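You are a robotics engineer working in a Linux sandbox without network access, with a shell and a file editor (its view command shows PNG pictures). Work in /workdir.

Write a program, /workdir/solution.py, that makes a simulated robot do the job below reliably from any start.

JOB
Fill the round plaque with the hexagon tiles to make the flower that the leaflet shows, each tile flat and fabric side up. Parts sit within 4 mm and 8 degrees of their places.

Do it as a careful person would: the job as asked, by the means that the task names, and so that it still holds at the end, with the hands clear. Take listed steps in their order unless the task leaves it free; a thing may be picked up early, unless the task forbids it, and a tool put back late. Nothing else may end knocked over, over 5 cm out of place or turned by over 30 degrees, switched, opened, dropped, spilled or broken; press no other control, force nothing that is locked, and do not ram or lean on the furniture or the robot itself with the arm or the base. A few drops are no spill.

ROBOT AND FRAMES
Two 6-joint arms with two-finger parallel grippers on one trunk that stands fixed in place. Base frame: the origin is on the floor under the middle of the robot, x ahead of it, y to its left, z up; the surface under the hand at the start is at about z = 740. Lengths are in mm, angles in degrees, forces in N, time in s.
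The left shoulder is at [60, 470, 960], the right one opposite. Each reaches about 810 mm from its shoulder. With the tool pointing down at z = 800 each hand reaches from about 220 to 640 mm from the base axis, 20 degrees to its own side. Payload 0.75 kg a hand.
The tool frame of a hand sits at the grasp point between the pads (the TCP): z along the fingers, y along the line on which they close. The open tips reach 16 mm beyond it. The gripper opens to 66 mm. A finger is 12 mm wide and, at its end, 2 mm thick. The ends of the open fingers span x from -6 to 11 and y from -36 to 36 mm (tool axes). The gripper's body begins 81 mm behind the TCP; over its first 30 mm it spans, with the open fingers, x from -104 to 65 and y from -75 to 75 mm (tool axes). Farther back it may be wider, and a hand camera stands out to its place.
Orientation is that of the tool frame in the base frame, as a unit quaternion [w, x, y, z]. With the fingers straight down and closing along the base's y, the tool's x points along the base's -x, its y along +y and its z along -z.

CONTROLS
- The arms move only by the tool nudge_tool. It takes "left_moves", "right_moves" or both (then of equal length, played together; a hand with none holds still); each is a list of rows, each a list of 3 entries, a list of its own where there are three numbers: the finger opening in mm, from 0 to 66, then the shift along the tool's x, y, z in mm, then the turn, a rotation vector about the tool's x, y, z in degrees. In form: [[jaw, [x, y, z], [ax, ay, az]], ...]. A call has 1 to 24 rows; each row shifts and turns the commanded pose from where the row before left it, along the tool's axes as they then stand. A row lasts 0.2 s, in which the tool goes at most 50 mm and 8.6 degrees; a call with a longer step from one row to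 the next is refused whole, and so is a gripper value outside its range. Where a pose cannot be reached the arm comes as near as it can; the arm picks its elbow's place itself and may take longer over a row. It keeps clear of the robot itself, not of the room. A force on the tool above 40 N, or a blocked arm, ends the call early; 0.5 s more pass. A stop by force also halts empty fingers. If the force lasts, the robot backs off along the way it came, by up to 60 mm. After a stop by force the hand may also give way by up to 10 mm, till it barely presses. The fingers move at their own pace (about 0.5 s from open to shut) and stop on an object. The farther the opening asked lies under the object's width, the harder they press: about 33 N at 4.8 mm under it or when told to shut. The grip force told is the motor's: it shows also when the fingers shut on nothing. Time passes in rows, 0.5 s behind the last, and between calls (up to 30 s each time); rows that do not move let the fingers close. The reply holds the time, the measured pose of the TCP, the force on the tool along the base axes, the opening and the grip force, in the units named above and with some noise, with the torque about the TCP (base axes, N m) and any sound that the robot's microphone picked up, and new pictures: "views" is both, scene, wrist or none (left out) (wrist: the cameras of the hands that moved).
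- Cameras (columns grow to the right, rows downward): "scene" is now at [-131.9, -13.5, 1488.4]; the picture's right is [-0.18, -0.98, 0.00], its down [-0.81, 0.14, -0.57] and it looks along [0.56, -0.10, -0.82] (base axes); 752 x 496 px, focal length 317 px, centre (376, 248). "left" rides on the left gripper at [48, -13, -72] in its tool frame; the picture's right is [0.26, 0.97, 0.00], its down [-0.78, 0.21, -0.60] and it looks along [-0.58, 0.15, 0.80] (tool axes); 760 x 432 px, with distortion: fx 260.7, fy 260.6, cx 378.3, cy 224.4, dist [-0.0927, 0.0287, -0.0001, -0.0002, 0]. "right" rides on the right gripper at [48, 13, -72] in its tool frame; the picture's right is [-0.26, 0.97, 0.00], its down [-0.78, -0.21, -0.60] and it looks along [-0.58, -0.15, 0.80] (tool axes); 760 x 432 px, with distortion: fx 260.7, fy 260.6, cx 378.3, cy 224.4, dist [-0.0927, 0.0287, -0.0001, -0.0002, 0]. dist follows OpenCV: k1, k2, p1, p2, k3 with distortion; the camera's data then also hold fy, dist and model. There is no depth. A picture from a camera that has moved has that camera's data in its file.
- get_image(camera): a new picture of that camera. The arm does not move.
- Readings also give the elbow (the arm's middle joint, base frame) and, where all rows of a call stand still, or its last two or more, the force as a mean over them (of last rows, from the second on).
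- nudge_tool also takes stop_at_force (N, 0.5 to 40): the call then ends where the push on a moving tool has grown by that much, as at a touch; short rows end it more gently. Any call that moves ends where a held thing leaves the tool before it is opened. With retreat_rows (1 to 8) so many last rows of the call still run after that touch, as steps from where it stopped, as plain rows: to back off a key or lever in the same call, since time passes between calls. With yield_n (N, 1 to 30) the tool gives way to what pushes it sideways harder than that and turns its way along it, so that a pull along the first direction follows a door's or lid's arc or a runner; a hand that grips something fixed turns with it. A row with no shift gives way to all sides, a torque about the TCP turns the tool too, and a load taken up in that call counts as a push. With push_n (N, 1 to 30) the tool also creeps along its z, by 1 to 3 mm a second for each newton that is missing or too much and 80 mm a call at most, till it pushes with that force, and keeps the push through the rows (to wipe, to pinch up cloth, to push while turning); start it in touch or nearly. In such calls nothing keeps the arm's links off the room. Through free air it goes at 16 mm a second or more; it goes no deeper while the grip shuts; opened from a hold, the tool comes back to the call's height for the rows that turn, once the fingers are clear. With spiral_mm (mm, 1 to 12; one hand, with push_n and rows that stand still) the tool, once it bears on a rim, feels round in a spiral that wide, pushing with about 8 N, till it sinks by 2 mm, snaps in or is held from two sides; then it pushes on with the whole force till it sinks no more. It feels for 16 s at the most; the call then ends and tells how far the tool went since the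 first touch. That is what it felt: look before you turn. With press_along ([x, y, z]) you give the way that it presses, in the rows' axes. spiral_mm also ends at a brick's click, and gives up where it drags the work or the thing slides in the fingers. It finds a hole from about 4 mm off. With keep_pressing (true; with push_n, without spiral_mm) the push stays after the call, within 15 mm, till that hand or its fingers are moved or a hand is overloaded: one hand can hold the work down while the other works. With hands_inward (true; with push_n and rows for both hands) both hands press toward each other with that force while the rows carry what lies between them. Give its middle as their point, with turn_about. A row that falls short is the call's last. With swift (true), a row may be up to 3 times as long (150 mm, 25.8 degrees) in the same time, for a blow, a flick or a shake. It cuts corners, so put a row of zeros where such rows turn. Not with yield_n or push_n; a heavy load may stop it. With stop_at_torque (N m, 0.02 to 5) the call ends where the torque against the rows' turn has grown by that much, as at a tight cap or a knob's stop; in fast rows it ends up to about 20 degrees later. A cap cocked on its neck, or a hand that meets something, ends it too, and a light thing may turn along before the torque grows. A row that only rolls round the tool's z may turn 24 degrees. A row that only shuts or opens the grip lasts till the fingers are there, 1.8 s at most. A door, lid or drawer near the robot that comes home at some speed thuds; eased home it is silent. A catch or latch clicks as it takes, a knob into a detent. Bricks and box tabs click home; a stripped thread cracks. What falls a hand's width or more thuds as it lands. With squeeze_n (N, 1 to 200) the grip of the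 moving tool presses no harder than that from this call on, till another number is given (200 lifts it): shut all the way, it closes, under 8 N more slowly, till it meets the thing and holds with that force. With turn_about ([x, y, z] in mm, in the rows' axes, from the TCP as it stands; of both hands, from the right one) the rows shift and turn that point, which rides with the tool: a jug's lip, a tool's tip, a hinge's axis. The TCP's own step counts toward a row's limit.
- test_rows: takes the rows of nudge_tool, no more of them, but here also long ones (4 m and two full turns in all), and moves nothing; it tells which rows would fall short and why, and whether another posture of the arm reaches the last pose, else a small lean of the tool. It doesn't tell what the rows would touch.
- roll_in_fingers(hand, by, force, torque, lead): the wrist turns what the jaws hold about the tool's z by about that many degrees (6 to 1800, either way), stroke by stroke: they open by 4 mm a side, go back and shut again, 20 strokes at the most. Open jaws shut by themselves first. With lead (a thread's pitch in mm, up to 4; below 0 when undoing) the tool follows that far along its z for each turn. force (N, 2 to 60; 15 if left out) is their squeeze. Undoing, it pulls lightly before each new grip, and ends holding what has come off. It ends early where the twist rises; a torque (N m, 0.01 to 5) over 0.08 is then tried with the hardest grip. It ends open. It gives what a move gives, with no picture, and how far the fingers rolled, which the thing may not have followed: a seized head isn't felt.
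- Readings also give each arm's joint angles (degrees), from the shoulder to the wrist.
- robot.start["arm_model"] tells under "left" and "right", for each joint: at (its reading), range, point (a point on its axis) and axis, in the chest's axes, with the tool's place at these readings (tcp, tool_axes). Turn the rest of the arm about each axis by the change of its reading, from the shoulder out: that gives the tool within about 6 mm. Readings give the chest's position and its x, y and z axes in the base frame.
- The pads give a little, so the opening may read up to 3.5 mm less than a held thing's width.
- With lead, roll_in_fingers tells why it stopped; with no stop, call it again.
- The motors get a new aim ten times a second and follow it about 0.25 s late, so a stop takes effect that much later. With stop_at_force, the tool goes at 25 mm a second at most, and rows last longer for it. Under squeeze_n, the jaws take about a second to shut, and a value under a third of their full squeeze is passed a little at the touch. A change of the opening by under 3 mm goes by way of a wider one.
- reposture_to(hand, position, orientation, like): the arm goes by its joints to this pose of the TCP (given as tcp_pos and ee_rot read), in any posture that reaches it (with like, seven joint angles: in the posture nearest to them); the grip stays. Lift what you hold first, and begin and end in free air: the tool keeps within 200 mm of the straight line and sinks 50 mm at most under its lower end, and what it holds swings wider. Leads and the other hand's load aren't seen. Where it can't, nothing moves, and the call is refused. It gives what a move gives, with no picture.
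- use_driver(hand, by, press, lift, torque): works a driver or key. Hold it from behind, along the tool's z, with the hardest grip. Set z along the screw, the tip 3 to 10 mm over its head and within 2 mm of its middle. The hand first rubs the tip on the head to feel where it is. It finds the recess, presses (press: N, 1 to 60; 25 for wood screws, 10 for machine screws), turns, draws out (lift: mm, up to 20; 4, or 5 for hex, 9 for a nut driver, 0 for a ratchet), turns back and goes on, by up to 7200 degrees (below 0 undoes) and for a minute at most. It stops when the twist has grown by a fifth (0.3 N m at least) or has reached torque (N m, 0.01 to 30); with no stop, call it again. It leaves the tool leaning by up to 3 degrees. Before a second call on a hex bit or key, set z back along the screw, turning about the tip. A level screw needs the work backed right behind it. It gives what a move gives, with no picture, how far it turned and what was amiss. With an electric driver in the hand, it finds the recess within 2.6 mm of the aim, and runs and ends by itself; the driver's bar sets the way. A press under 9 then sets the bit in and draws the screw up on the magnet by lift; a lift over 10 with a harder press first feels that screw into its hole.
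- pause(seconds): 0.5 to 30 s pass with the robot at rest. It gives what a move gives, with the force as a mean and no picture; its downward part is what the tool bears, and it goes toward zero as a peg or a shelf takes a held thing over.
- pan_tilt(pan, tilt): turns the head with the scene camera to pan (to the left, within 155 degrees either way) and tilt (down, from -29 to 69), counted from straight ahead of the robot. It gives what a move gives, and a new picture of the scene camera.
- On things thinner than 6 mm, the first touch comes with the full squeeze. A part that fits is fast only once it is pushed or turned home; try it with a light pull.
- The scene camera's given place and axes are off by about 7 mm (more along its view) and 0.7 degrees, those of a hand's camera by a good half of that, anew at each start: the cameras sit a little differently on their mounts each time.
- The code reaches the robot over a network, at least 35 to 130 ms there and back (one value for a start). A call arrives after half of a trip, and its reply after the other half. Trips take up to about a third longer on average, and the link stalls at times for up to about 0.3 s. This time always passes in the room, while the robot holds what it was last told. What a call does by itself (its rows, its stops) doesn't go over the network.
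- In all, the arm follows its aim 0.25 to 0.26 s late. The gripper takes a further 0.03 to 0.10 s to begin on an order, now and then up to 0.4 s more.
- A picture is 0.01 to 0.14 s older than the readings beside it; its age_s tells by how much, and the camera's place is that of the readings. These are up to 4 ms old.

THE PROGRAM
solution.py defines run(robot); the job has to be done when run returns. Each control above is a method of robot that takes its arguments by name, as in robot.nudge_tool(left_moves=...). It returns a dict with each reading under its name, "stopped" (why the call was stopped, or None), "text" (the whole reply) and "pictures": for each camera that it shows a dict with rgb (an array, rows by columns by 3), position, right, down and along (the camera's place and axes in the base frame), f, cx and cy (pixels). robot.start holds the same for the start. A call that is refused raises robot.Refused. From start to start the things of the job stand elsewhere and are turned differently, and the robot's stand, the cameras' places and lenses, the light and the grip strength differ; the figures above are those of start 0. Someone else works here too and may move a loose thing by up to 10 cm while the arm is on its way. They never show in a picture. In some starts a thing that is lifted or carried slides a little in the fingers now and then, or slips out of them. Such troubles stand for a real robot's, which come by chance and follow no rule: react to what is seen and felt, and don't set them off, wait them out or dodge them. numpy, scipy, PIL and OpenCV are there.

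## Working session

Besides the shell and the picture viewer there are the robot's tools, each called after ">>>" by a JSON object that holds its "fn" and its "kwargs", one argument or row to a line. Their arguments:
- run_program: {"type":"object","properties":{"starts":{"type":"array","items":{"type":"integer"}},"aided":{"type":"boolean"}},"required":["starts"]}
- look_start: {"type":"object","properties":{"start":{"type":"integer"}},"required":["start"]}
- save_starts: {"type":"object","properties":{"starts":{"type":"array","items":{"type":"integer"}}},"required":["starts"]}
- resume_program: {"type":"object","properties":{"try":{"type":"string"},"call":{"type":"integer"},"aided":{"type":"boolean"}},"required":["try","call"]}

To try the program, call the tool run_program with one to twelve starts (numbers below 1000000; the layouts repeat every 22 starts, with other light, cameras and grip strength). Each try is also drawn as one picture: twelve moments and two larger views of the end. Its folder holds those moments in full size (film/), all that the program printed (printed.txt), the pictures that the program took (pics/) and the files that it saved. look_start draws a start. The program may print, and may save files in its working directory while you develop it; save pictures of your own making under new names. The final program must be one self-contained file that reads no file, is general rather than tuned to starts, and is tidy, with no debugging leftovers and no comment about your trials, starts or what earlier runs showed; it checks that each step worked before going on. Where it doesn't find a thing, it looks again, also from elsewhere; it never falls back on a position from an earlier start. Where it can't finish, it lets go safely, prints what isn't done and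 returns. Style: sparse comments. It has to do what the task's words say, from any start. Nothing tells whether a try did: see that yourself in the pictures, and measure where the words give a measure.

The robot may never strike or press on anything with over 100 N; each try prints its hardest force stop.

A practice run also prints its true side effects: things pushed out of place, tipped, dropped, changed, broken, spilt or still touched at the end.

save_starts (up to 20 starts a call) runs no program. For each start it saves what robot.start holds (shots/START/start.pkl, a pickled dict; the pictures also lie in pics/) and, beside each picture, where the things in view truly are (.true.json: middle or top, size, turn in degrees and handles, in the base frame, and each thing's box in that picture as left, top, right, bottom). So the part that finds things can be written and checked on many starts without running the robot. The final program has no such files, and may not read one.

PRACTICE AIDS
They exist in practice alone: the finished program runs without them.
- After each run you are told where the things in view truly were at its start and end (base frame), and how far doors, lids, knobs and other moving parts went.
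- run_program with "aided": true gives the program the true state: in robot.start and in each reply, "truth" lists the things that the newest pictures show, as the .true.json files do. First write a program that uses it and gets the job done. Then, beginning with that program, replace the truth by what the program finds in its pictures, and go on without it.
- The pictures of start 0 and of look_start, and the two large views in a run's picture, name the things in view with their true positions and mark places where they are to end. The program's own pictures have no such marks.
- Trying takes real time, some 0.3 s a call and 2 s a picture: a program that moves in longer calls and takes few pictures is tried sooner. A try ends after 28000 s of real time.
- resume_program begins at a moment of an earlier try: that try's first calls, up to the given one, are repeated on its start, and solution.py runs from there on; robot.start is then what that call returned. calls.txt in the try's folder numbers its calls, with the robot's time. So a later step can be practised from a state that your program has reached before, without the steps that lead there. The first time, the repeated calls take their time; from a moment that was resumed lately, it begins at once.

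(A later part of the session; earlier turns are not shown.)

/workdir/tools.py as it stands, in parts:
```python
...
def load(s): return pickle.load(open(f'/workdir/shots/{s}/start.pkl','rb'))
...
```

```bash
cd /workdir && cat p/1_geom.py p/4_table.py
```

```text
"""Fill the round plaque with hexagon tiles to make the flower that the leaflet shows.

Lengths are in mm and poses are 4 x 4 matrices. A tile's frame lies at its middle, with x toward a
corner and z out of the fabric side. The plaque's frame lies at its middle, level with its rim.
"""
from dataclasses import dataclass
from itertools import product

import cv2
import numpy as np
from scipy.optimize import least_squares, linear_sum_assignment
from scipy.spatial.transform import Rotation

DEG = np.pi / 180
UP = np.array([0.0, 0.0, 1.0])

TABLE_Z, MAT_Z, RIM_Z = 740.0, 751.0, 775.0
PLAQUE_RADIUS, RECESS, PITCH, WALL = 128.0, 8.0, 45.0, 22.4
APOTHEM, CORNER, HALF, BEVEL = 22.0, 25.4, 9.0, 3.0


class Setback(Exception):
    """A step did not work, so the job has to look again before it goes on."""


# ---------------------------------------------------------------- geometry

def about_z(angle):
    c, s = np.cos(angle), np.sin(angle)
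    return np.array([[c, -s, 0], [s, c, 0], [0, 0, 1.0]])


def about_y(angle):
    c, s = np.cos(angle), np.sin(angle)
    return np.array([[c, 0, s], [0, 1.0, 0], [-s, 0, c]])


def toward(angle):
    return np.stack([np.cos(angle), np.sin(angle), np.zeros_like(angle)], -1)


def length(v):
    return np.linalg.norm(v, axis=-1)


def unit(v):
    return v / length(v)[..., None]


def wrap(angle, period=2 * np.pi):
    return (angle + period / 2) % period - period / 2


def pose(place=(0, 0, 0), axes=np.eye(3)):
    frame = np.eye(4)
    frame[:3, :3], frame[:3, 3] = axes, place
    return frame


def inverse(frame):
    return pose(-frame[:3, 3] @ frame[:3, :3], frame[:3, :3].T)


def carry(frame, points):
    return points @ frame[:3, :3].T + frame[:3, 3]


def shifted(frame, by):
    return pose(frame[:3, 3] + by, frame[:3, :3])


def from_twist(twist):
    return pose(twist[:3], cv2.Rodrigues(np.array(twist[3:], float))[0])


def to_twist(frame):
    return np.r_[frame[:3, 3], Rotation.from_matrix(frame[:3, :3]).as_rotvec()]


def yaw_of(frame):
    return np.arctan2(frame[1, 0] - frame[0, 1], frame[0, 0] + frame[1, 1])


def tilt_of(frame):
    return np.arccos(np.clip(frame[2, 2], -1, 1))


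def squared(frame):
    """The frame of a six-sided thing, turned by whole sides to the least yaw."""
    return frame @ pose(axes=about_z(wrap(yaw_of(frame), 60 * DEG) - yaw_of(frame)))


def apart(a, b):
    return length(a[:2, 3] - b[:2, 3])


def leaning(heading, lean):
    """Tool axes with the fingers leaning outward along the heading and the hand camera on top."""
    return about_z(heading) @ about_y(-lean) @ np.diag([1.0, -1.0, -1.0])


# ---------------------------------------------------------------- the flower

SIDES = toward(np.arange(30, 390, 60) * DEG)
STEPS = (("green", 2.0, range(30, 390, 60)), ("blue", 3 ** 0.5, range(0, 360, 60)),
         ("red", 1.0, (30, 150, 270)), ("pink", 1.0, (90, 210, 330)), ("yellow", 0.0, (0,)))
CELL_COLOURS = [colour for colour, _, angles in STEPS for _ in angles]
CELLS = np.array([PITCH * ring * toward(angle * DEG) + (HALF - RECESS) * UP
                  for _, ring, angles in STEPS for angle in angles])
RADII = length(CELLS[:, :2])
# For each side of each cell, the cell beyond it, or None at the wall of the recess.
BEYOND = [[next(iter(np.flatnonzero(length(CELLS - cell - PITCH * side) < 1)), None) for side in SIDES]
          for cell in CELLS]


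@dataclass(eq=False)
class Tile:
    colour: str
    frame: np.ndarray


# ---------------------------------------------------------------- what is where

HAND_BODY = np.array([(x, y, z) for x, width in ((-104, 24), (-75, 24), (-40, 75), (0, 75), (30, 75), (65, 35))
                      for y in np.linspace(-width, width, 5) for z in ((-96, -125) if x < -90 else (-81, -111))])
RIM_CELLS = np.unique([(cell + PITCH * side).round(1) for cell, beyond in zip(CELLS, BEYOND)
                       for side, other in zip(SIDES, beyond) if other is None], axis=0)


def across(points):
    """How far points lie from the middle of a hexagon, measured across its flats."""
    return (points @ SIDES.T).max(-1)


def finger_points(opening, backs):
    return np.vstack([finger_section(opening, back, sign) for back in backs for sign in (-1, 1)])


def shows_no(view, colour, place, radius):
    """True if the place is in full sight and has nothing of that colour."""
    rgb, clear = view.sample(place + np.arange(0, radius, 6)[:, None, None] * SIDES)
    return clear.all() and likeness(chroma(rgb), colour).mean() < 0.05


class Table:
    """All that is known of the plaque, the tiles and the room around them."""

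    def __init__(self):
        self.plaque = None
        self.laid = {}
        self.loose = []
        self.false_leads = []
        self.plan = self.clutter = self.bare = None

    def seat(self, cell):
        return self.plaque @ self.laid.get(cell, pose(CELLS[cell]))

    def on_plaque(self, tile):
        return apart(tile.frame, self.plaque) < PLAQUE_RADIUS + 10

    def open_cells(self, colour=None):
        return [cell for cell, own in enumerate(CELL_COLOURS) if cell not in self.laid and colour in (None, own)]

    def supply(self, colour):
        """The loose tiles that are of this colour, or may be because they lie upside down."""
        return [tile for tile in self.loose if tile.colour in (colour, "card")]

    def lacks(self, colour):
        return sum(not self.on_plaque(tile) for tile in self.supply(colour)) < len(self.open_cells(colour))

    def survey(self, view):
        """Take the loose tiles, the clutter and the bare places from a picture of the whole table."""
        middle = Plan(view, RIM_Z - 4).plaque()
        if middle is not None and apart(pose(middle), self.plaque) > 15:
            self.plaque = pose((*middle[:2], RIM_Z), self.plaque[:3, :3])
        plan = self.plan = Plan(view, MAT_Z + HALF + 2)
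        bright = plan.rgb.max(-1)
        plain = (abs(plan.tint) < 0.17) & (bright > 0.35 * np.median(bright)) & plan.seen
        known = plan.near(self.plaque[:3, 3], PLAQUE_RADIUS + 28)
        around = cv2.filter2D(np.float32(plain | known), -1, ring_kernel(36, 52, plan.step))
        spots = [(strength + around[plan.index(tile.frame[:3, 3])]
                  - 0.3 * sum(apart(tile.frame, lead) < 40 for lead in self.false_leads), tile)
                 for strength, tile in plan.spots(0.2)]
        self.loose = []
        for strength, tile in sorted(spots, key=lambda spot: -spot[0]):
            count = sum(other.colour == tile.colour for other in self.loose)
            wanted = 2 if tile.colour == "card" else len(self.open_cells(tile.colour))
            alone = all(apart(other.frame, tile.frame) > 30 for other in self.loose)
            if strength > 0.95 and count < wanted and alone and not self.on_plaque(tile):
                self.loose.append(tile)
                known |= plan.near(tile.frame[:3, 3], 44)
        things = cv2.morphologyEx(np.uint8(~plain & ~known), cv2.MORPH_OPEN, np.ones((5, 5)))
        things = cv2.morphologyEx(things, cv2.MORPH_CLOSE, np.ones((9, 35)))
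        self.clutter = cv2.distanceTransform(1 - things, cv2.DIST_L2, 5) * plan.step
        smooth, disc = cv2.blur(bright, (3, 3)), np.uint8(ring_kernel(0, 42, plan.step) > 0)
        self.bare = (cv2.erode(smooth * plain, disc) > 0.85 * cv2.dilate(smooth, disc)) & (self.clutter > 90)

    def find_plaque(self, view):
        start = pose((*self.plaque[:2, 3], RIM_Z), about_z(yaw_of(self.plaque)))
        found = fit_plaque(view, start, self.laid, (8, 8, 3, 0.5, 0.5, 4), (12, 6, 3, 2))
        middle = Plan(view, RIM_Z, 4.0).plaque() if found.share < 0.55 else None
        for turn in () if middle is None else (0, -10, 10, -20, 20, -30, 30):
            start = pose(middle, about_z(yaw_of(self.plaque) + turn * DEG))
            other = fit_plaque(view, start, self.laid, (20, 20, 3, 0.5, 0.5, 8), (25, 15, 8, 4, 2, 2))
            found = other if other.hits > found.hits + 3 else found
        if found.share < 0.4 or found.share * found.hits < 10:
            raise Setback("the plaque is not where it was")
        self.plaque = found.frame

    def check_cell(self, view, cell):
        """Note how the tile lies in this cell. True if it is seen to lie flat on the floor there."""
        colour, covered = CELL_COLOURS[cell], covered_sides(cell, self.laid)
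        free = fit_tile(view, colour, self.seat(cell), (3, 3, 3, 3, 3, 4), (10, 6, 3, 2), covered)
        if free.share < 0.55 or free.hits < 20:
            return False
        seat = inverse(self.plaque @ pose(CELLS[cell])) @ free.frame
        vague = max(length(view.eye - free.frame[:3, 3]) / 135, 1) ** 2
        amiss = max(length(seat[:2, 3]) / 8, abs(seat[2, 3] + 0.5) / (2.7 * vague),
                    tilt_of(seat) / (8 * DEG), abs(yaw_of(seat)) / (8 * DEG))
        if amiss < 1:
            start = self.plaque @ pose(CELLS[cell] + seat[:3, 3] * [1, 1, 0], about_z(yaw_of(seat)))
            flat = fit_tile(view, colour, start, (2, 2, 0.02, 0.02, 0.02, 2), (4, 2), covered)
            self.laid[cell] = inverse(self.plaque) @ flat.frame
            self.loose = [tile for tile in self.loose if apart(tile.frame, flat.frame) > 20]
        elif amiss > 1.6 and free.share > 0.7 and free.hits > 32:
            self.laid.pop(cell, None)
        return amiss < 1

    def is_laid(self, colour, found):
        """True if the tile found is one of those laid. One that has clearly left its cell no longer is."""
        for cell in list(self.laid):
            off = found.frame[:3, 3] - self.seat(cell)[:3, 3]
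            if CELL_COLOURS[cell] == colour and length(off[:2]) < 35 and off[2] < 8:
                if length(off[:2]) < 8 or found.share < 0.7 or found.hits < 32:
                    return True
                del self.laid[cell]
        return False

    def notice(self, view, middle, radius):
        """Bring what is known of the tiles about a place up to date. Gives the loose ones seen."""
        seen = []
        for _, spot in Plan(view, MAT_Z + HALF + 4, 2.0, middle[:2], (radius + 60,) * 2).spots(0.25):
            if apart(spot.frame, pose(middle)) > radius:
                continue
            sight = unit(spot.frame[:3, 3] - view.eye)
            tops = [self.seat(cell)[:3, 3] + 6 * UP for cell in self.laid if CELL_COLOURS[cell] == spot.colour]
            if any(length(np.cross(top - view.eye, sight)) < 10 for top in tops) and not self.lacks(spot.colour):
                continue
            high = apart(spot.frame, self.plaque) < PLAQUE_RADIUS + 30
            found = locate(view, spot, (MAT_Z + 6, RIM_Z + 2, RIM_Z + 16) if high else (MAT_Z + 6,))
            if spot.colour == "card" and high and found.share * found.hits < 28:  # wood in the shade looks like card
                continue
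            if found.share > 0.5 and found.hits > (25 if high else 18) and not self.is_laid(spot.colour, found):
                seen.append(Tile(spot.colour, found.frame))
        unseen = [old for old in self.loose
                  if not any(new.colour in (old.colour, "card") and apart(new.frame, old.frame) < 35 for new in seen)]
        self.loose = seen + [old for old in unseen if not shows_no(view, old.colour, old.frame[:3, 3], 31)]
        return seen

    def review(self, view):
        """Go over all cells in a view of the plaque, and note the tiles that lie loose on it."""
        self.find_plaque(view)
        doubtful = [cell for cell in range(len(CELLS)) if not self.check_cell(view, cell)]
        self.notice(view, self.plaque[:3, 3], PLAQUE_RADIUS + 40)
        for cell in doubtful:
            seat = self.seat(cell)
            buried = any(apart(tile.frame, seat) < 45 and tile.frame[2, 3] > seat[2, 3] + 6 for tile in self.loose)
            if not buried and shows_no(view, CELL_COLOURS[cell], seat[:3, 3] + HALF * UP, 7):
                self.laid.pop(cell, None)

    def room(self, tool, opening, ignore=None):
        """How far the hand is from everything but the tile ignored; below zero it would touch."""
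        fingers = finger_points(opening, (0, 4, 8, 13, 19, 26, 35, 48))
        points = carry(tool, np.vstack([fingers, HAND_BODY]))
        body = np.arange(len(points)) >= len(fingers)
        local = carry(inverse(self.plaque), points)
        outside = length(local[:, :2]) - PLAQUE_RADIUS
        inside = np.where(outside < -12, across(local[:, None] - RIM_CELLS).min(1) - (PITCH - WALL), -np.inf)
        gaps = [np.max([outside, inside, local[:, 2]], 0), np.maximum(outside, local[:, 2] + RECESS),
                np.where(body, points[:, 2] - MAT_Z, np.inf),
                np.where(points[:, 2] < 900, (self.clutter[self.plan.index(points)] - 25) / 4 + 4, np.inf)]
        for frame in [tile.frame for tile in self.loose if tile is not ignore] + [self.seat(cell) for cell in self.laid]:
            if apart(frame, tool) < 200:
                local = carry(inverse(frame), points)
                gaps.append(np.maximum(across(local) - APOTHEM, abs(local[:, 2]) - HALF))
        return (np.min(gaps, 0) - 4 * body).min()

    def entry(self, cell, most):
        """The shift from a cell's middle that leaves most room for a tile to go in."""
        steps = np.linspace(-most, most, 25)
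        shifts = np.array([(x, y, 0) for x in steps for y in steps if np.hypot(x, y) <= most])
        crowding = 0.02 * length(shifts)
        for side, other in zip(SIDES, BEYOND[cell]):
            if other is None:
                crowding += np.exp(2 * (shifts @ side - (WALL - APOTHEM)))
            elif other in self.laid:
                gap = (self.laid[other][:3, 3] - CELLS[cell]) @ side - 2 * APOTHEM
                crowding += np.exp(2 * (shifts @ side - gap))
        return shifts[crowding.argmin()]

    def jutting(self):
        """The cells whose tiles stand out into an open cell farther in."""
        def juts(cell):
            inner = [other for other in BEYOND[cell] if other is not None and RADII[other] < RADII[cell] - 20]
            return (inner and not any(other in self.laid for other in inner)
                    and length(self.laid[cell][:2, 3]) < RADII[cell] - 1.6)

        return list(filter(juts, self.laid))
```

```bash
cd /workdir && cat p/2_vision.py
```

```text
# ---------------------------------------------------------------- seeing

# Range of hue (degrees) and least saturation.
COLOURS = {"green": (112, 170, 0.25), "blue": (-155, -98, 0.15), "red": (-9, 12, 0.42),
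           "pink": (-50, -9, 0.22), "yellow": (60, 108, 0.36), "rim": (12, 46, 0.2), "card": (39, 57, 0.27)}
TILE_COLOURS = [step[0] for step in STEPS]


def chroma(rgb):
    red, green, blue = np.moveaxis(rgb, -1, 0)
    return (red - green + 1j * (green - blue)) / (np.maximum(np.maximum(red, green), blue) + 6)


def likeness(tint, colour):
    low, high, least = COLOURS[colour]
    hue = np.angle(tint, deg=True)
    return (np.clip(np.minimum(hue - low, high - hue) / 6 + 0.5, 0, 1)
            * np.clip((abs(tint) - least) / 0.08 + 0.5, 0, 1))


def colour_cast(rgb, before=None):
    """The camera's gains, judged by the grey table and mat."""
    cast = np.ones(3, np.float32) if before is None else before
    pixels = rgb[::4, ::4].reshape(-1, 3).astype(np.float32)
    pale = abs(chroma(pixels / cast)) < (0.2 if before is None else 0.1)
    grey = pixels[pale & (pixels.min(1) > 80) & (pixels.max(1) < 250)]
    if len(grey) < 0.1 * len(pixels):
        return cast
    return np.median(grey / grey.mean(1, keepdims=True), axis=0)


def prism(apothem, half):
    ring = toward(np.arange(6) * 60 * DEG) * apothem / np.cos(30 * DEG)
    return np.vstack([ring + half * UP, ring - half * UP])


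def ring_kernel(inner, outer, step):
    span = np.arange(-int(outer / step), int(outer / step) + 1) * step
    radius = np.hypot(span[:, None], span)
    kernel = ((radius >= inner) & (radius <= outer)).astype(np.float32)
    return kernel / kernel.sum()


class View:
    """A picture, the pose of its camera, and a mask of what the hand hides in it."""

    def __init__(self, picture, frame, cast):
        self.rgb = cv2.GaussianBlur(picture["rgb"].astype(np.float32) / cast, (0, 0), 0.6)
        self.frame, self.eye = frame, frame[:3, 3]
        self.focal = np.array([picture["f"], picture.get("fy", picture["f"])])
        self.centre = np.array([picture["cx"], picture["cy"]])
        self.bend = picture.get("dist", (0, 0))[:2]
        self.clear = np.ones(self.rgb.shape[:2], np.uint8)

    def project(self, points):
        local = (points - self.eye) @ self.frame[:3, :3]
        flat = np.clip(local[..., :2] / np.maximum(local[..., 2:], 1.0), -4, 4)
        square = flat[..., :1] ** 2 + flat[..., 1:] ** 2
        flat = flat * (1 + square * (self.bend[0] + square * self.bend[1]))
        return (flat * self.focal + self.centre).astype(np.float32)

    def sample(self, points, clear=None):
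        at = self.project(points)
        seen = cv2.remap(self.clear if clear is None else clear, at, None, cv2.INTER_NEAREST)
        return cv2.remap(self.rgb, at, None, cv2.INTER_LINEAR), seen > 0

    def without(self, bodies):
        """The mask of what is in sight when these convex bodies are in the way as well."""
        clear = self.clear.copy()
        for corners in bodies:
            cv2.fillConvexPoly(clear, cv2.convexHull(np.int32(self.project(corners).round())), 0)
        return clear

    def hide(self, bodies):
        self.clear[:] = 1
        self.clear = self.without(bodies)


class Plan:
    """A view laid out from above on a level plane."""

    def __init__(self, view, height, step=3.0, middle=(560, 0), half=(320, 720)):
        x, y = (np.arange(m - h, m + h, step) for m, h in zip(middle, half))
        self.points = np.stack(np.broadcast_arrays(x[:, None], y, height), -1)
        self.step = step
        self.rgb, self.seen = view.sample(self.points)
        self.tint = chroma(self.rgb)

    def share(self, colour, inner, outer):
        mask = np.float32(likeness(self.tint, colour) * self.seen)
        return cv2.filter2D(mask, -1, ring_kernel(inner, outer, self.step), borderType=cv2.BORDER_CONSTANT)

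    def index(self, places):
        steps = np.int32(((places[..., :2] - self.points[0, 0, :2]) / self.step).round())
        return tuple(np.clip(steps, 0, np.array(self.seen.shape) - 1).T)

    def near(self, place, radius):
        return length(self.points[..., :2] - place[:2]) < radius

    def peak(self, score):
        index = np.unravel_index(score.argmax(), score.shape)
        return self.points[index], score[index]

    def plaque(self):
        place, score = self.peak(self.share("rim", 110, 126) - self.share("rim", 138, 154))
        return place if score > 0.15 else None

    def spots(self, least=0.3):
        """Tile-sized patches of the tiles' colours as (strength, tile), the strongest first."""
        found = []
        for colour in TILE_COLOURS + ["card"]:
            score = self.share(colour, 0, 23) - 1.5 * self.share(colour, 38, 50)
            for _ in range(12):
                place, strength = self.peak(score)
                if strength < least:
                    break
                found.append((strength, Tile(colour, pose(place))))
                score[self.near(place, 38)] = 0
        return sorted(found, key=lambda spot: -spot[0])


def tile_edges():
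    """Points along the edges of a tile's core, with their directions and the two faces that meet there."""
    corners = prism(APOTHEM - BEVEL, HALF - BEVEL)
    rows = []
    for k in range(6):
        after = (k + 1) % 6
        for a, b, face, count in ((k, after, UP, 8), (k + 6, after + 6, -UP, 8), (k, k + 6, SIDES[k - 1], 2)):
            for part in (np.arange(count) + 0.7) / (count + 0.4):
                edge = corners[b] - corners[a]
                rows.append((corners[a] + part * edge, unit(edge), face, SIDES[k]))
    return np.moveaxis(np.array(rows), 1, 0)


TILE_EDGES = tile_edges()
TILE_FACE = np.array([5, 11, 16])[:, None, None] * toward(np.arange(0, 360, 20) * DEG) + HALF * UP


def tile_outline(eye, covered=()):
    """The outline of a tile seen from the eye: points, their directions and their outward normals."""
    points, along, face, side = TILE_EDGES
    sight = eye - points
    keep = ((sight * face).sum(1) > BEVEL) != ((sight * side).sum(1) > BEVEL)
    for normal in covered:
        keep &= (face[:, 2] > 0.5) | ((side @ normal < 0.9) & (face @ normal < 0.9))
    points, along = points[keep], along[keep]
    out = unit(np.cross(sight[keep], along))
    out *= np.sign((out * points).sum(1))[:, None]
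    return points + BEVEL * out, along, out


def card_outline(eye):
    """The outline of the card that shows on a tile lying upside down."""
    points, along, face, side = TILE_EDGES[:, TILE_EDGES[2, :, 2] > 0.5]
    out = unit(np.cross(eye - points, along))
    return points + BEVEL * unit(face + side), along, out * np.sign((out * side).sum(1))[:, None]


def plaque_edges():
    """Points along the rim's outer and inner edges, with the wall's normal and its top and foot."""
    rows = [(*PLAQUE_RADIUS * toward(a), *toward(a), -1.5, MAT_Z - RIM_Z) for a in np.arange(0, 360, 3) * DEG]
    for cell, beyond in zip(CELLS, BEYOND):
        for side, other in zip(SIDES, beyond):
            if other is None:
                rows += [(*(cell + WALL * side + s * np.cross(UP, side)), *-side, 0, -RECESS) for s in range(-8, 9, 4)]
    return np.array(rows)


PLAQUE_EDGES = plaque_edges()


def plaque_outline(eye):
    points, normal = PLAQUE_EDGES[:, :3].copy(), PLAQUE_EDGES[:, 3:6]
    facing = ((eye - points) * normal).sum(1) > 0
    points[:, 2] = np.where(facing, PLAQUE_EDGES[:, 7], PLAQUE_EDGES[:, 6])
    along = np.cross(UP, normal)
    return points, along, unit(np.cross(along, eye - points))


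def finger_section(opening, back, sign):
    """The corners of a finger's section that far behind its tip: top outer and inner, bottom inner and outer."""
    top, bottom, inner = 9.32 + 0.208 * back, -0.54 - 0.334 * back, opening / 2
    outer = inner + 1.91 + 0.411 * back
    return np.array([(x, sign * y, 16 - back)
                     for x, y in ((top, outer), (top, inner), (bottom, inner + 0.087 * back), (bottom, outer))])


def finger_outline(eye, opening):
    rows = []
    for sign in (-1, 1):
        tip, root = finger_section(opening, 0, sign), finger_section(opening, 27, sign)
        middle = (tip + root).mean(0) / 2
        for a, b in ((tip[0], root[0]), (tip[2], root[2]), (tip[1], tip[2])):
            rows += [(a + part * (b - a), unit(b - a), middle) for part in np.linspace(0.2, 0.85, 7)]
    points, along, middle = np.moveaxis(np.array(rows), 1, 0)
    out = unit(np.cross(along, eye - points))
    return points, along, out * np.sign((out * (points - middle)).sum(1))[:, None]


def trace(view, frame, outline, colour, reach, clear=None):
    """Search across an outline, by reach pixels, for where its colour ends (None: where darkness ends).

    Gives the points in sight and for each the plane through the eye and the edge found, scaled so that
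    distances from it are in pixels. The plane is zero where no edge shows.
    """
    points, along, out = outline
    world, along, out = carry(frame, points), along @ frame[:3, :3].T, out @ frame[:3, :3].T
    keep = view.sample(world[None], clear)[1][0] if len(points) else []
    if not np.any(keep):
        return np.zeros((0, 3)), np.zeros((0, 3))
    points, world, along, out = points[keep], world[keep], along[keep], out[keep]
    pixel = 1 / np.maximum(length(view.project(world + out) - view.project(world)), 0.01)
    steps = np.arange(-reach - 3, reach + 3.1, 0.5)
    rgb, seen = view.sample(world[:, None] + (out * pixel[:, None])[:, None] * steps[:, None], clear)

    def window(values, shift):
        return values[:, 6 + shift:len(steps) - 6 + shift]

    slope = length(window(rgb, 2) - window(rgb, -2))
    level = rgb.min(-1)
    if colour is None:
        drop = 1 - window(level, -4) / (window(level, 4) + 1)
    else:
        inside = likeness(chroma(rgb), colour)
        drop = sum(window(inside, -k) - window(inside, k) for k in (3, 4, 5, 6)) / 4
        if colour in TILE_COLOURS:
            paler = np.clip((window(level, -4) / (window(level, 4) + 1) - 1) / 0.3, 0, 1)
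            drop = np.maximum(drop, 0.5 * paler * (1 - window(inside, 5)))
    usable = window(seen, -5) & window(seen, 0) & window(seen, 5)
    score = np.clip(drop, 0, 1) ** 2 * np.sqrt(slope) * usable
    best, rows, offsets = score.argmax(1), np.arange(len(points)), steps[6:-6]
    weight = slope ** 4 * (abs(offsets - offsets[best, None]) <= 1.5) + 1e-9
    shift = weight @ offsets / weight.sum(1)
    planes = unit(np.cross(world + out * (shift * pixel)[:, None] - view.eye, along)) / pixel[:, None]
    found = score[rows, best] > 0.4
    keep = found | usable[:, len(offsets) // 2]
    return points[keep], (planes * found[:, None])[keep]


@dataclass
class Fit:
    frame: np.ndarray
    hits: float
    share: float


def best_fit(fits):
    return max(fits, key=lambda found: found.share * min(found.hits, 18))


def fit(view, frame, edges, spread, reaches):
    """Move a frame until its outline lies on the edges that edges(frame, reach) finds.

    spread tells how far (mm, degrees) the frame may be off along and about its own axes.
    """
    back = inverse(frame)
    firmness = np.diag((np.array(spread) * [1, 1, 1, DEG, DEG, DEG]) ** -2.0)
    for reach in reaches:
        points, planes = edges(frame, reach)
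        for scale in reach * np.array([0.6, 0.3, 0.2]):
            miss = ((carry(frame, points) - view.eye) * planes).sum(1)
            local = planes @ frame[:3, :3]
            slopes = np.hstack([local, np.cross(points, local)])
            weighted = slopes.T / (1 + (miss / scale) ** 2) / (0.3 * reach) ** 2
            step = np.linalg.solve(weighted @ slopes + firmness, weighted @ miss + firmness @ to_twist(back @ frame))
            frame = frame @ from_twist(-step)
    miss = ((carry(frame, points) - view.eye) * planes).sum(1)
    hits = (np.exp(-miss ** 2) * planes.any(1)).sum()
    return Fit(frame, hits, hits / max(len(points), 1))


def face_share(view, colour, frame):
    rgb, seen = view.sample(carry(frame, TILE_FACE))
    return likeness(chroma(rgb), colour)[seen].sum() / max(seen.sum(), 1)


def fit_tile(view, colour, frame, spread, reaches, covered=()):
    def edges(frame, reach):
        eye = carry(inverse(frame), view.eye)
        return trace(view, frame, card_outline(eye) if colour == "card" else tile_outline(eye, covered), colour, reach)

    found = fit(view, frame, edges, spread, reaches)
    return found if face_share(view, colour, found.frame) > 0.35 else Fit(found.frame, 0, 0)


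def refit_tile(view, colour, frame):
    """Fit a tile that should be at this pose but may have slid or swung from it."""
    found = fit_tile(view, colour, frame, (2, 2, 1.5, 1.5, 1.5, 3), (6, 3, 2))
    if found.share > 0.75:
        return found
    sideways = view.frame[:3, 0] @ frame[:3, :3]
    starts = [frame @ from_twist(np.r_[0, 0, 0, pitch * DEG * sideways]) @ pose(axes=about_z(turn * DEG))
              for pitch, turn in product((0, -15, 15), (0, -20, 20))]
    slid = best_fit(fit_tile(view, colour, start, (6, 6, 5, 8, 8, 8), (20, 12, 6, 3, 2)) for start in starts)
    return slid if slid.share > found.share + 0.08 else found


def locate(view, spot, heights, side_view=None):
    """The best fit to the tile that makes this spot of colour. A second view from the side settles its tilt."""
    sight = spot.frame[:3, 3] - view.eye
    places = [view.eye + sight * (height - view.eye[2]) / sight[2] for height in heights]

    def refined(start, tilt):
        found = fit_tile(view, spot.colour, start, (10, 10, 8, tilt, tilt, 15), (14, 8, 4, 2, 2))
        if side_view is None:
            return found
        other = fit_tile(side_view, spot.colour, found.frame, (4, 4, 3, tilt, tilt, 3), (10, 5, 3, 2))
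        start = pose(found.frame[:3, 3], other.frame[:3, :3])
        found = fit_tile(view, spot.colour, start, (3, 3, 3, 0.5, 0.5, 2), (4, 2))
        return Fit(found.frame, found.hits, (found.share + other.share) / 2)

    def best(tilts, turns, tilt):
        return best_fit(refined(from_twist(np.r_[place, axis]) @ pose(axes=about_z(turn * DEG)), tilt)
                        for place, axis, turn in product(places, tilts, turns))

    level, tilted = best([np.zeros(3)], (0, 20, 40), 0.5), best(18 * DEG * SIDES, (0, 30), 10)
    found = tilted if tilted.share > level.share + 0.05 else level
    if found.share < 0.7:
        steep = best(np.vstack([50 * DEG * SIDES, 85 * DEG * toward(np.arange(12) * 30 * DEG)]), (0, 30), 12)
        if steep.share > max(found.share + 0.1, 0.6) and steep.hits > found.hits:
            return steep
    return found


def covered_sides(cell, laid):
    return [side for side, other in zip(SIDES, BEYOND[cell]) if other is None or other in laid]


def fit_plaque(view, frame, laid, spread, reaches):
    """Fit the rim together with the tiles that lie in it (cell: pose in the plaque's frame)."""
    def edges(frame, reach):
        eye = carry(inverse(frame), view.eye)
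        clear = view.without(carry(frame @ seat, prism(APOTHEM + 1, HALF)) for seat in laid.values())
        parts = [trace(view, frame, plaque_outline(eye), "rim", reach, clear)]
        for cell, seat in laid.items():
            outline = tile_outline(carry(inverse(seat), eye), covered_sides(cell, laid))
            points, planes = trace(view, frame @ seat, [part[::2] for part in outline], CELL_COLOURS[cell], reach)
            parts.append((carry(seat, points), 0.7 * planes))
        return [np.vstack(part) for part in zip(*parts)]

    return fit(view, frame, edges, spread, reaches)


def fit_fingers(view, tool, opening):
    def edges(frame, reach):
        return trace(view, frame, finger_outline(carry(inverse(frame), view.eye), opening), None, reach, clear)

    clear = np.ones_like(view.clear)
    return fit(view, tool, edges, (4, 4, 5, 0.4, 0.4, 0.4), (30, 25, 15, 8, 4, 2, 2))


def finger_bodies(tool, opening, margin=0.7):
    """The fingers as short convex pieces, grown by the margin."""
    grow = margin * np.vstack([np.eye(3), -np.eye(3)])[:, None]
    for sign in (-1, 1):
        for back in range(0, 75, 15):
            corners = np.vstack([finger_section(opening, back + more, sign) for more in (0, 15)])
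            yield carry(tool, (corners + grow).reshape(-1, 3))
```

```bash
cd /workdir && cat p/dev.py p/ex8.py p/ex9.py; cat mk.sh sm.sh sh.sh; ls
```

```text
import pickle as _pk, time as _tm
np.set_printoptions(precision=2,suppress=True,linewidth=220)
_LOG=[]
_DBG=open('dbg.txt','w')
def dbg(*a): print(len(_LOG)-1,*[round(float(x),2) if isinstance(x,(float,np.floating)) else x for x in a],file=_DBG,flush=True)
def tw(T): return to_twist(T)/[1,1,1,DEG,DEG,DEG]
class _Log:
    def __init__(s,robot):
        s.r=robot; s.start=robot.start; s.Refused=robot.Refused; s.add('start',{},robot.start)
    def add(s,n,k,r):
        _LOG.append((n,k,r if isinstance(r,str) else dict(r,pictures={c:dict(p,rgb=cv2.imencode('.png',p['rgb'],[cv2.IMWRITE_PNG_COMPRESSION,1])[1] if n=='start' else None) for c,p in r.get('pictures',{}).items()})))
    def __getattr__(s,n):
        def f(**k):
            try: r=getattr(s.r,n)(**k)
            except s.Refused as e:
                s.add(n,k,str(e)); dbg('REFUSED',n,e); raise
            s.add(n,k,r); return r
        return f
def F(v,n=1): return '['+' '.join(f'{x:.{n}f}' for x in np.ravel(v))+']'
def P(T): return F(T[:3,3])+f' y{wrap(yaw_of(T),60*DEG)/DEG:.1f} t{tilt_of(T)/DEG:.1f}'
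def _hook(cls,name,before=None,after=None):
    old=getattr(cls,name) if cls else globals()[name]
    def new(*a,**k):
        if before: before(*a,**k)
        try: r=old(*a,**k)
        except Setback as e:
            if not hasattr(e,'seen'): e.seen=1; dbg('SETBACK',name,e,_FIT[0] and f'{_FIT[0].hits:.0f} {_FIT[0].share:.2f}')
            raise
        if after: after(r,*a,**k)
        return r
    if cls: setattr(cls,name,new)
    else: globals()[name]=new
_FIT=[None]
def _q(): return f'h{_FIT[0].hits:.0f} s{_FIT[0].share:.2f}'
_hook(None,'fit',None,lambda r,*a,**k:_FIT.__setitem__(0,r))
for _n in ('move','step'): _hook(Arm,_n,None,lambda r,s,*a,n=_n,**k:dbg('    ',s.side[0],n,_LOG[-1][2].get('time_s'),F(carry(a[-1],FINGERTIP)),'err',F(carry(s.tool,FINGERTIP)-carry(a[-1],FINGERTIP)),'F',_LOG[-1][2].get(s.side+'_wrist_force'),s.opening))
_hook(Arm,'sweep',None,lambda r,s,q:dbg('    ',s.side[0],'sweep',F(q*s.signs/DEG,0),'err',F((s.joints-q)*s.signs/DEG)))
for _n in ('look','set_jaw'): _hook(Arm,_n)
_hook(None,'locate',None,lambda r,v,t,h,w=None:dbg('   locate' if w is None else '   LOC2',t.colour,P(r.frame),f'h{r.hits:.0f} s{r.share:.2f}'))
_hook(Table,'survey',None,lambda r,s,v:dbg('SURVEY',len(s.loose),*[t.colour[0]+F(t.frame[:2,3],0) for t in s.loose]))
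_hook(Table,'find_plaque',None,lambda r,s,v:dbg('  plaque',P(s.plaque),_q(),*[('off '+P(pose(-CELLS[_CELL[0]])@inverse(s.plaque)@a.tool@a.held.frame)) for a in _JOB[0].arms if a.held]))
def _cc(r,s,v,c):
    f=_FITS[0]
    if f.hits>8: dbg('   cell',c,bool(r),P(pose(-CELLS[c])@inverse(s.plaque)@f.frame),f'h{f.hits:.0f} s{f.share:.2f} d{length(v.eye-f.frame[:3,3]):.0f}')
_FITS=[]
_hook(None,'fit',None,lambda r,*a,**k:_FITS.append(r))
_hook(Table,'check_cell',lambda *a:_FITS.clear(),_cc)
_JOB=[None];_CELL=[0]
_hook(Job,'calibrate',lambda s:_JOB.__setitem__(0,s),lambda r,s:dbg('CAL',P(s.table.plaque),*[F(a.offsets/DEG) for a in s.arms],F(s.scene_shift)))
_hook(Job,'pick',lambda s,a,t,c:dbg('PICK',a.side,t.colour,P(t.frame),c))
_hook(Job,'follow',None,lambda r,s,t,f:dbg('  follow',P(t.frame),f'h{f.hits:.0f} s{f.share:.2f}'))
_hook(Job,'check_held',None,lambda r,s,a,*b:dbg('  held',F(tw(tool_at((0,0,0),0.,35)@a.held.frame@pose(axes=about_z(-(yaw_of(tool_at((0,0,0),0.,35)@a.held.frame)/60/DEG).round()*60*DEG)))),_q(),a.opening))
_hook(Job,'lay',lambda s,a,c:(_CELL.__setitem__(0,c),dbg('LAY',a.side,c,CELL_COLOURS[c])),lambda r,s,a,c:dbg('LAID',c,P(pose(-CELLS[c])@s.table.laid[c]),_q()))
_hook(Job,'set_down',None,lambda r,s,a,*b,**k:dbg('SETDOWN',a.side,P(r.frame)))
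_hook(Job,'best_pull',None,lambda r,*a:dbg('PULL',r))
for _n in ('deliver','bring_near','next_task'): _hook(Job,_n)
_hook(Job,'turn_over',lambda s,a:dbg('TURN',a.side),lambda r,s,a:dbg('TURNED',r.held.colour))
for _n in ('inspect','let_go','snug','put_back'): _hook(Job,_n,lambda s,*a,n=_n:dbg(n.upper(),*a),lambda r,s,*a,n=_n:dbg(n.upper(),'done',s.table.open_cells(),F(s.pulled)))
_hook(None,'least_squares',None,lambda r,*a,**k:dbg('CALRES',abs(r.fun).max(),len(r.fun)//6-2))
import copy as _cp
_SNAP={}
def _snap(v,a):
    t=_JOB[0].table
    _SNAP[len(_LOG)-1]=dict(side=a.side,frame=v.frame,cast=a.cast,tool=a.tool,opening=a.opening,plaque=t.plaque,laid=dict(t.laid),loose=[(x.colour,x.frame) for x in t.loose],held=a.held and (a.held.colour,a.held.frame.copy()),cell=_CELL[0],by=[f.name for f in __import__('traceback').extract_stack() if f.name not in('new','_snap')][-4:])
_hook(Arm,'look',None,_snap)
_run=run
def run(robot):
    try: _run(_Log(robot))
    except Exception as e:
        raise RuntimeError(repr(e)+' '.join(f'{f.name}:{f.lineno}' for f in __import__('traceback').extract_tb(e.__traceback__) if f.name!='new')) from None
    finally: _pk.dump(_LOG,open('log.pkl','wb')); _pk.dump(_SNAP,open('snap.pkl','wb'))

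_rng=np.random.default_rng()
_n=Arm.nudge
def _nudge(s,rows,**o):
    far=sum(length(np.array(r[1][:2])) for r in rows)
    if s.held and not s.offering and len(rows)>9 and far>150 and _JOB[0].setbacks==0 and _rng.random()<0.4:
        k=int(_rng.uniform(.25,.9)*len(rows))
        rows=[list(r) for r in rows[:k+4]]
        for r in rows[k:]: r[0]=47
        _n(s,rows); s.command=s.forward(s.joints); s.set_jaw(SHUT); dbg('DROP',s.held.colour,F(s.tool[:3,3],0))
        raise Setback('drop')
    return _n(s,rows,**o)
Arm.nudge=_nudge

def _work(s):
    s.persist(s.calibrate); tb=s.table
    n=0
    for t in list(tb.loose):
        a=s.nearest(t.frame)[0]
        if not 430<a.reach(t.frame[:3,3])<640 or n>5: continue
        v=s.hover(a,t.frame[:3,3],825,30); f=locate(v,t,[757]).frame
        if tilt_of(f)>3*DEG or f[2,3]<755: continue
        b=a.bearing(f[:3,3]); h=min((yaw_of(f)+k*DEG for k in range(-330,330,60)),key=lambda h:abs(h-b-50*DEG*a.inward))
        g=tool_at(f[:3,3]-2*UP,h,-36)@pose((-4,0,0))
        if tb.room(g,66,t)<3: continue
        opts=[]
        for asd in ((25,40,60) if n%2 else (110,90,70)):
            e=tool_at(f[:3,3],b+asd*DEG*a.inward,54); e=shifted(e,np.r_[f[:2,3],MAT_Z+21]-(e@inverse(g)@f)[:3,3])
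            if tb.room(e,66,t)>1 and a.leeway(e,shifted(e,60*UP))>3: opts.append(e)
        if not opts or a.leeway(g,shifted(g,70*UP))<3: continue
        e=opts[0]
        a.move(shifted(g,70*UP)); a.move(shifted(g,3*UP),stride=10); a.settle(g,1,1); a.set_jaw(SHUT); a.move(shifted(g,70*UP),shifted(e,60*UP)); a.move(shifted(e,4*UP),stride=6); a.move(e,stride=2)
        s.release(a,OPEN); a.move(a.bent_inward(raised(a.tool,850))); n+=1; dbg('STOOD',t.colour,P(e@inverse(g)@f))
    tb.survey(s.scene())
    for _ in range(38):
        s.persist(s.lay_next)
        if not tb.open_cells(): break
Job.work=_work
cat p/[1-5]_*.py > final.py
cat final.py p/dev.py $1 > solution.py
for d in runs/$1_*; do echo "== $d"; grep -E "${2:-CAL|PULL|SETDOWN|SETBACK|REFUSED}" $d/dbg.txt | cut -c1-${3:-150}; done
awk -v a=$2 -v b=$3 '$1>=a && $1<=b' runs/$1/dbg.txt | cut -c1-${5:-140} | grep -vE "cell [0-9]* False|${4:-XXX}"
an1.py
an2.py
an3.py
an4.py
an5.py
an6.py
an7.py
dbg.txt
ds.py
ed.py
ev.py
ev2.py
final.py
mk.sh
off.py
p
pics
pv.py
replay.py
runs
sh.sh
shots
sm.sh
solution.py
src
st.py
start0
t1.py
t10.py
t11.py
t12.py
t13.py
t14.py
t15.py
t16.py
t17.py
t18.py
t19.py
t2.py
t3.py
t4.py
t5.py
t6.py
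t7.py
t8.py
t9.py
tmp
tools.py
v1.py
```

View /workdir/start0/pics/000_scene.png

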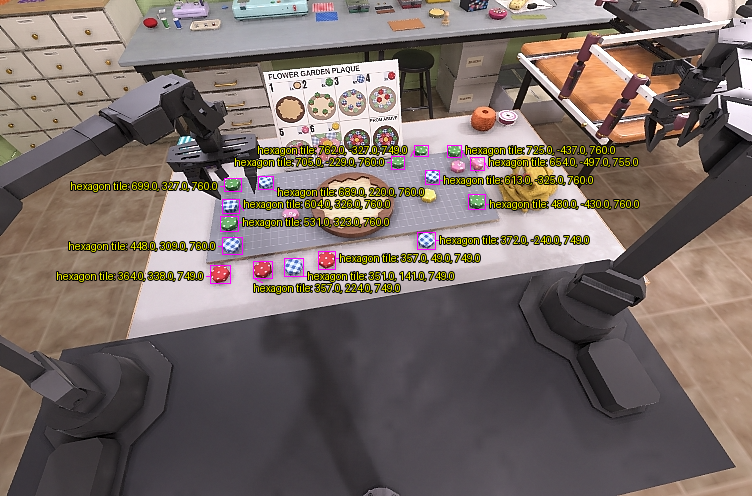

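```bash
cd /workdir && ls shots | tr '\n' ' '; ls shots/0 shots/0/pics; python -c "
import json
d=json.load(open('shots/0/pics/000_scene.true.json'))
print(json.dumps(d)[:3000])"; ls runs | tail -5; ls runs/022_start15
```

```text
0 1 10 11 12 13 14 15 16 17 18 19 2 22 23 24 25 29 3 30 31 32 33 34 35 36 37 38 39 4 40 41 44 45 5 6 67 7 8 9 shots/0:
pics
start.pkl

shots/0/pics:
000_left.json
000_left.png
000_left.true.json
000_right.json
000_right.png
000_right.true.json
000_scene.json
000_scene.png
000_scene.true.json
{"time_s": 0.0, "things": [{"name": "hexagon tile", "centre": [531.0, 323.0, 760.0], "size": [44.0, 51.0, 18.0], "yaw": -34.0, "tilt": 0, "foot_top_z": [751.0, 769.0], "box": [220, 216, 238, 231]}, {"name": "hexagon tile", "centre": [725.0, -437.0, 760.0], "size": [44.0, 51.0, 18.0], "yaw": -144.0, "tilt": 0, "foot_top_z": [751.0, 769.0], "box": [447, 145, 461, 157]}, {"name": "hexagon tile", "centre": [699.0, 327.0, 760.0], "size": [44.0, 51.0, 18.0], "yaw": -169.0, "tilt": 0, "foot_top_z": [751.0, 769.0], "box": [224, 178, 241, 191]}, {"name": "hexagon tile", "centre": [762.0, -327.0, 749.0], "size": [44.0, 51.0, 18.0], "yaw": -54.0, "tilt": 0, "foot_top_z": [740.0, 758.0], "box": [414, 145, 428, 156]}, {"name": "hexagon tile", "centre": [705.0, -229.0, 760.0], "size": [44.0, 51.0, 18.0], "yaw": 77.0, "tilt": 0, "foot_top_z": [751.0, 769.0], "box": [391, 156, 404, 169]}, {"name": "hexagon tile", "centre": [480.0, -430.0, 760.0], "size": [44.0, 51.0, 18.0], "yaw": 83.0, "tilt": 0, "foot_top_z": [751.0, 769.0], "box": [468, 194, 485, 209]}, {"name": "hexagon tile", "centre": [689.0, 220.0, 760.0], "size": [44.0, 51.0, 18.0], "yaw": 25.0, "tilt": 0, "foot_top_z": [751.0, 769.0], "box": [258, 176, 273, 189]}, {"name": "hexagon tile", "centre": [448.0, 309.0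, 760.0], "size": [44.0, 51.0, 18.0], "yaw": -41.0, "tilt": 0, "foot_top_z": [751.0, 769.0], "box": [222, 237, 242, 254]}, {"name": "hexagon tile", "centre": [604.0, 326.0, 760.0], "size": [44.0, 51.0, 18.0], "yaw": 178.0, "tilt": 0, "foot_top_z": [751.0, 769.0], "box": [222, 199, 239, 213]}, {"name": "hexagon tile", "centre": [372.0, -240.0, 749.0], "size": [44.0, 51.0, 18.0], "yaw": -149.0, "tilt": 0, "foot_top_z": [740.0, 758.0], "box": [417, 232, 435, 249]}, {"name": "hexagon tile", "centre": [613.0, -325.0, 760.0], "size": [44.0, 51.0, 18.0], "yaw": -50.0, "tilt": 0, "foot_top_z": [751.0, 769.0], "box": [425, 170, 439, 184]}, {"name": "hexagon tile", "centre": [351.0, 141.0, 749.0], "size": [44.0, 51.0, 18.0], "yaw": 62.0, "tilt": 0, "foot_top_z": [740.0, 758.0], "box": [284, 258, 303, 276]}, {"name": "hexagon tile", "centre": [357.0, 49.0, 749.0], "size": [44.0, 51.0, 18.0], "yaw": 137.0, "tilt": 0, "foot_top_z": [740.0, 758.0], "box": [318, 251, 335, 269]}, {"name": "hexagon tile", "centre": [364.0, 338.0, 749.0], "size": [44.0, 51.0, 18.0], "yaw": 65.0, "tilt": 0, "foot_top_z": [740.0, 758.0], "box": [210, 265, 230, 283]}, {"name": "hexagon tile", "centre": [357.0, 224.0, 749.0], "size": [44.0, 51.0, 18.0], "yaw": -142.0, "tilt": 0, "foot_top_z": [740.0, 758.0], "box": [253, 261, 272, 278]}, {"name": "hexagon tile", "centre": [654.0, -497.0, 755.0], "size": [44.0, 51.0, 18.0], "yaw": 2.0, "tilt": 17, "foot_top_z": [739.0, 771.0], "box": [470, 157, 484, 170]}]}
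020_start9
021_start13
021_start19
021_start9
022_start15
calls.txt
dbg.txt
film
film.png
log.pkl
pics
printed.txt
snap.pkl
solution.py
```

```bash
cd /workdir && ls tmp | head -80 | tr '\n' ' '; ls runs | tr '\n' ' '; ls runs/001*/pics | head -20
```

```text
a.png b.png cases.pkl fr.npy g0.png g1.png g2.png g3.png g4.png l.png mount.npy o.pkl rp v0.py 002_start1 003_start0 004_start11 004_start2 004_start7 004_start8 005_start0 006_start0 007_start0 008_start0 009_start0 010_start0 011_start0 012_start1 012_start2 012_start3 012_start4 012_start5 012_start6 014_start1 014_start3 014_start4 015_start1 015_start10 015_start11 015_start12 015_start7 015_start8 015_start9 016_start13 016_start14 016_start15 016_start16 016_start17 016_start18 016_start19 017_start13 017_start9 018_start9 019_start9 020_start13 020_start19 020_start2 020_start9 021_start13 021_start19 021_start9 022_start15 ls: cannot access 'runs/001*/pics': No such file or directory
```

View /workdir/tmp/l.png

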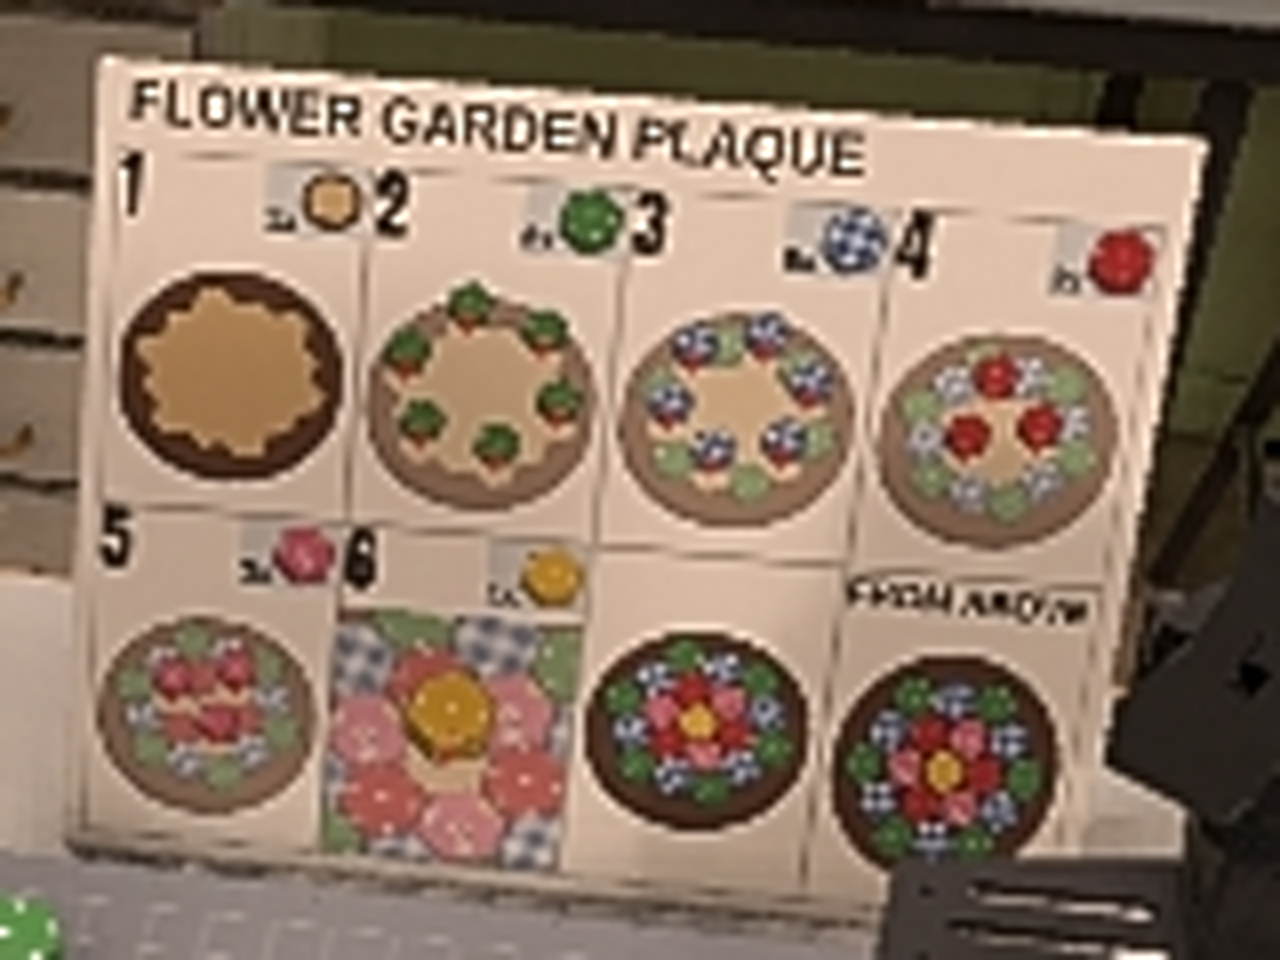

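```bash
cd /workdir && python - <<'E'
import json,glob,collections
names=collections.Counter()
for f in sorted(glob.glob('shots/*/pics/*.true.json')+glob.glob('runs/*/pics/*.true.json')):
    d=json.load(open(f))
    for t in d['things']:
        names[t['name']]+=1
        if 'plaque' in t['name'] and ('shots' in f): print(f,t['centre'],t['yaw'],{k:v for k,v in t.items() if k not in('name','centre','yaw','size','box','tilt','foot_top_z')})
print(names)
E
grep -h "^[0-9]* CAL " runs/01[256]*/dbg.txt | cut -c1-50
```

```text
Counter({'hexagon tile': 1920})
20 CAL [588.1 49.1 775.0] y-0.0 t0.0 [-0.7 -0.2 0.
20 CAL [540.9 47.1 775.0] y-0.3 t0.0 [2.0 -0.1 -0.
20 CAL [545.1 -57.7 775.0] y-0.6 t0.0 [0.5 -0.3 -0
21 CAL [543.0 -52.5 775.0] y-0.5 t0.0 [-0.7 -0.1 0
21 CAL [544.8 -54.7 775.0] y-0.8 t0.0 [0.4 -0.1 0.
20 CAL [542.1 -6.9 775.0] y-1.1 t0.0 [-1.4 0.1 0.0
22 CAL [588.4 49.3 775.0] y0.0 t0.0 [-0.7 -0.1 0.4
22 CAL [544.7 -1.4 775.0] y0.3 t0.0 [-0.1 0.2 -0.0
22 CAL [543.1 -55.3 775.0] y-0.7 t0.0 [-0.7 -0.1 0
23 CAL [540.4 -49.9 775.0] y0.1 t0.0 [-0.7 -0.2 0.
22 CAL [542.4 -1.3 775.0] y-0.3 t0.0 [-2.1 0.2 -0.
23 CAL [546.6 -47.3 775.0] y0.5 t0.0 [1.5 -0.1 0.0
23 CAL [535.6 -107.9 775.0] y-0.1 t0.0 [-1.6 0.2 -
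22 CAL [540.7 -56.3 775.0] y-0.8 t0.0 [-1.6 -0.3 0
23 CAL [542.2 -50.2 775.0] y-0.3 t0.0 [-0.9 0.2 -0
22 CAL [544.7 1.8 775.0] y0.3 t0.0 [0.4 -0.2 0.2 -
23 CAL [544.6 -93.5 775.0] y0.3 t0.0 [-0.6 -0.3 0.
22 CAL [537.8 -2.1 775.0] y-0.1 t0.0 [-0.1 -0.0 0.
23 CAL [543.0 53.5 775.0] y-0.1 t0.0 [-1.1 -0.0 0.
23 CAL [545.5 -55.9 775.0] y-0.4 t0.0 [0.6 0.2 -0.
```

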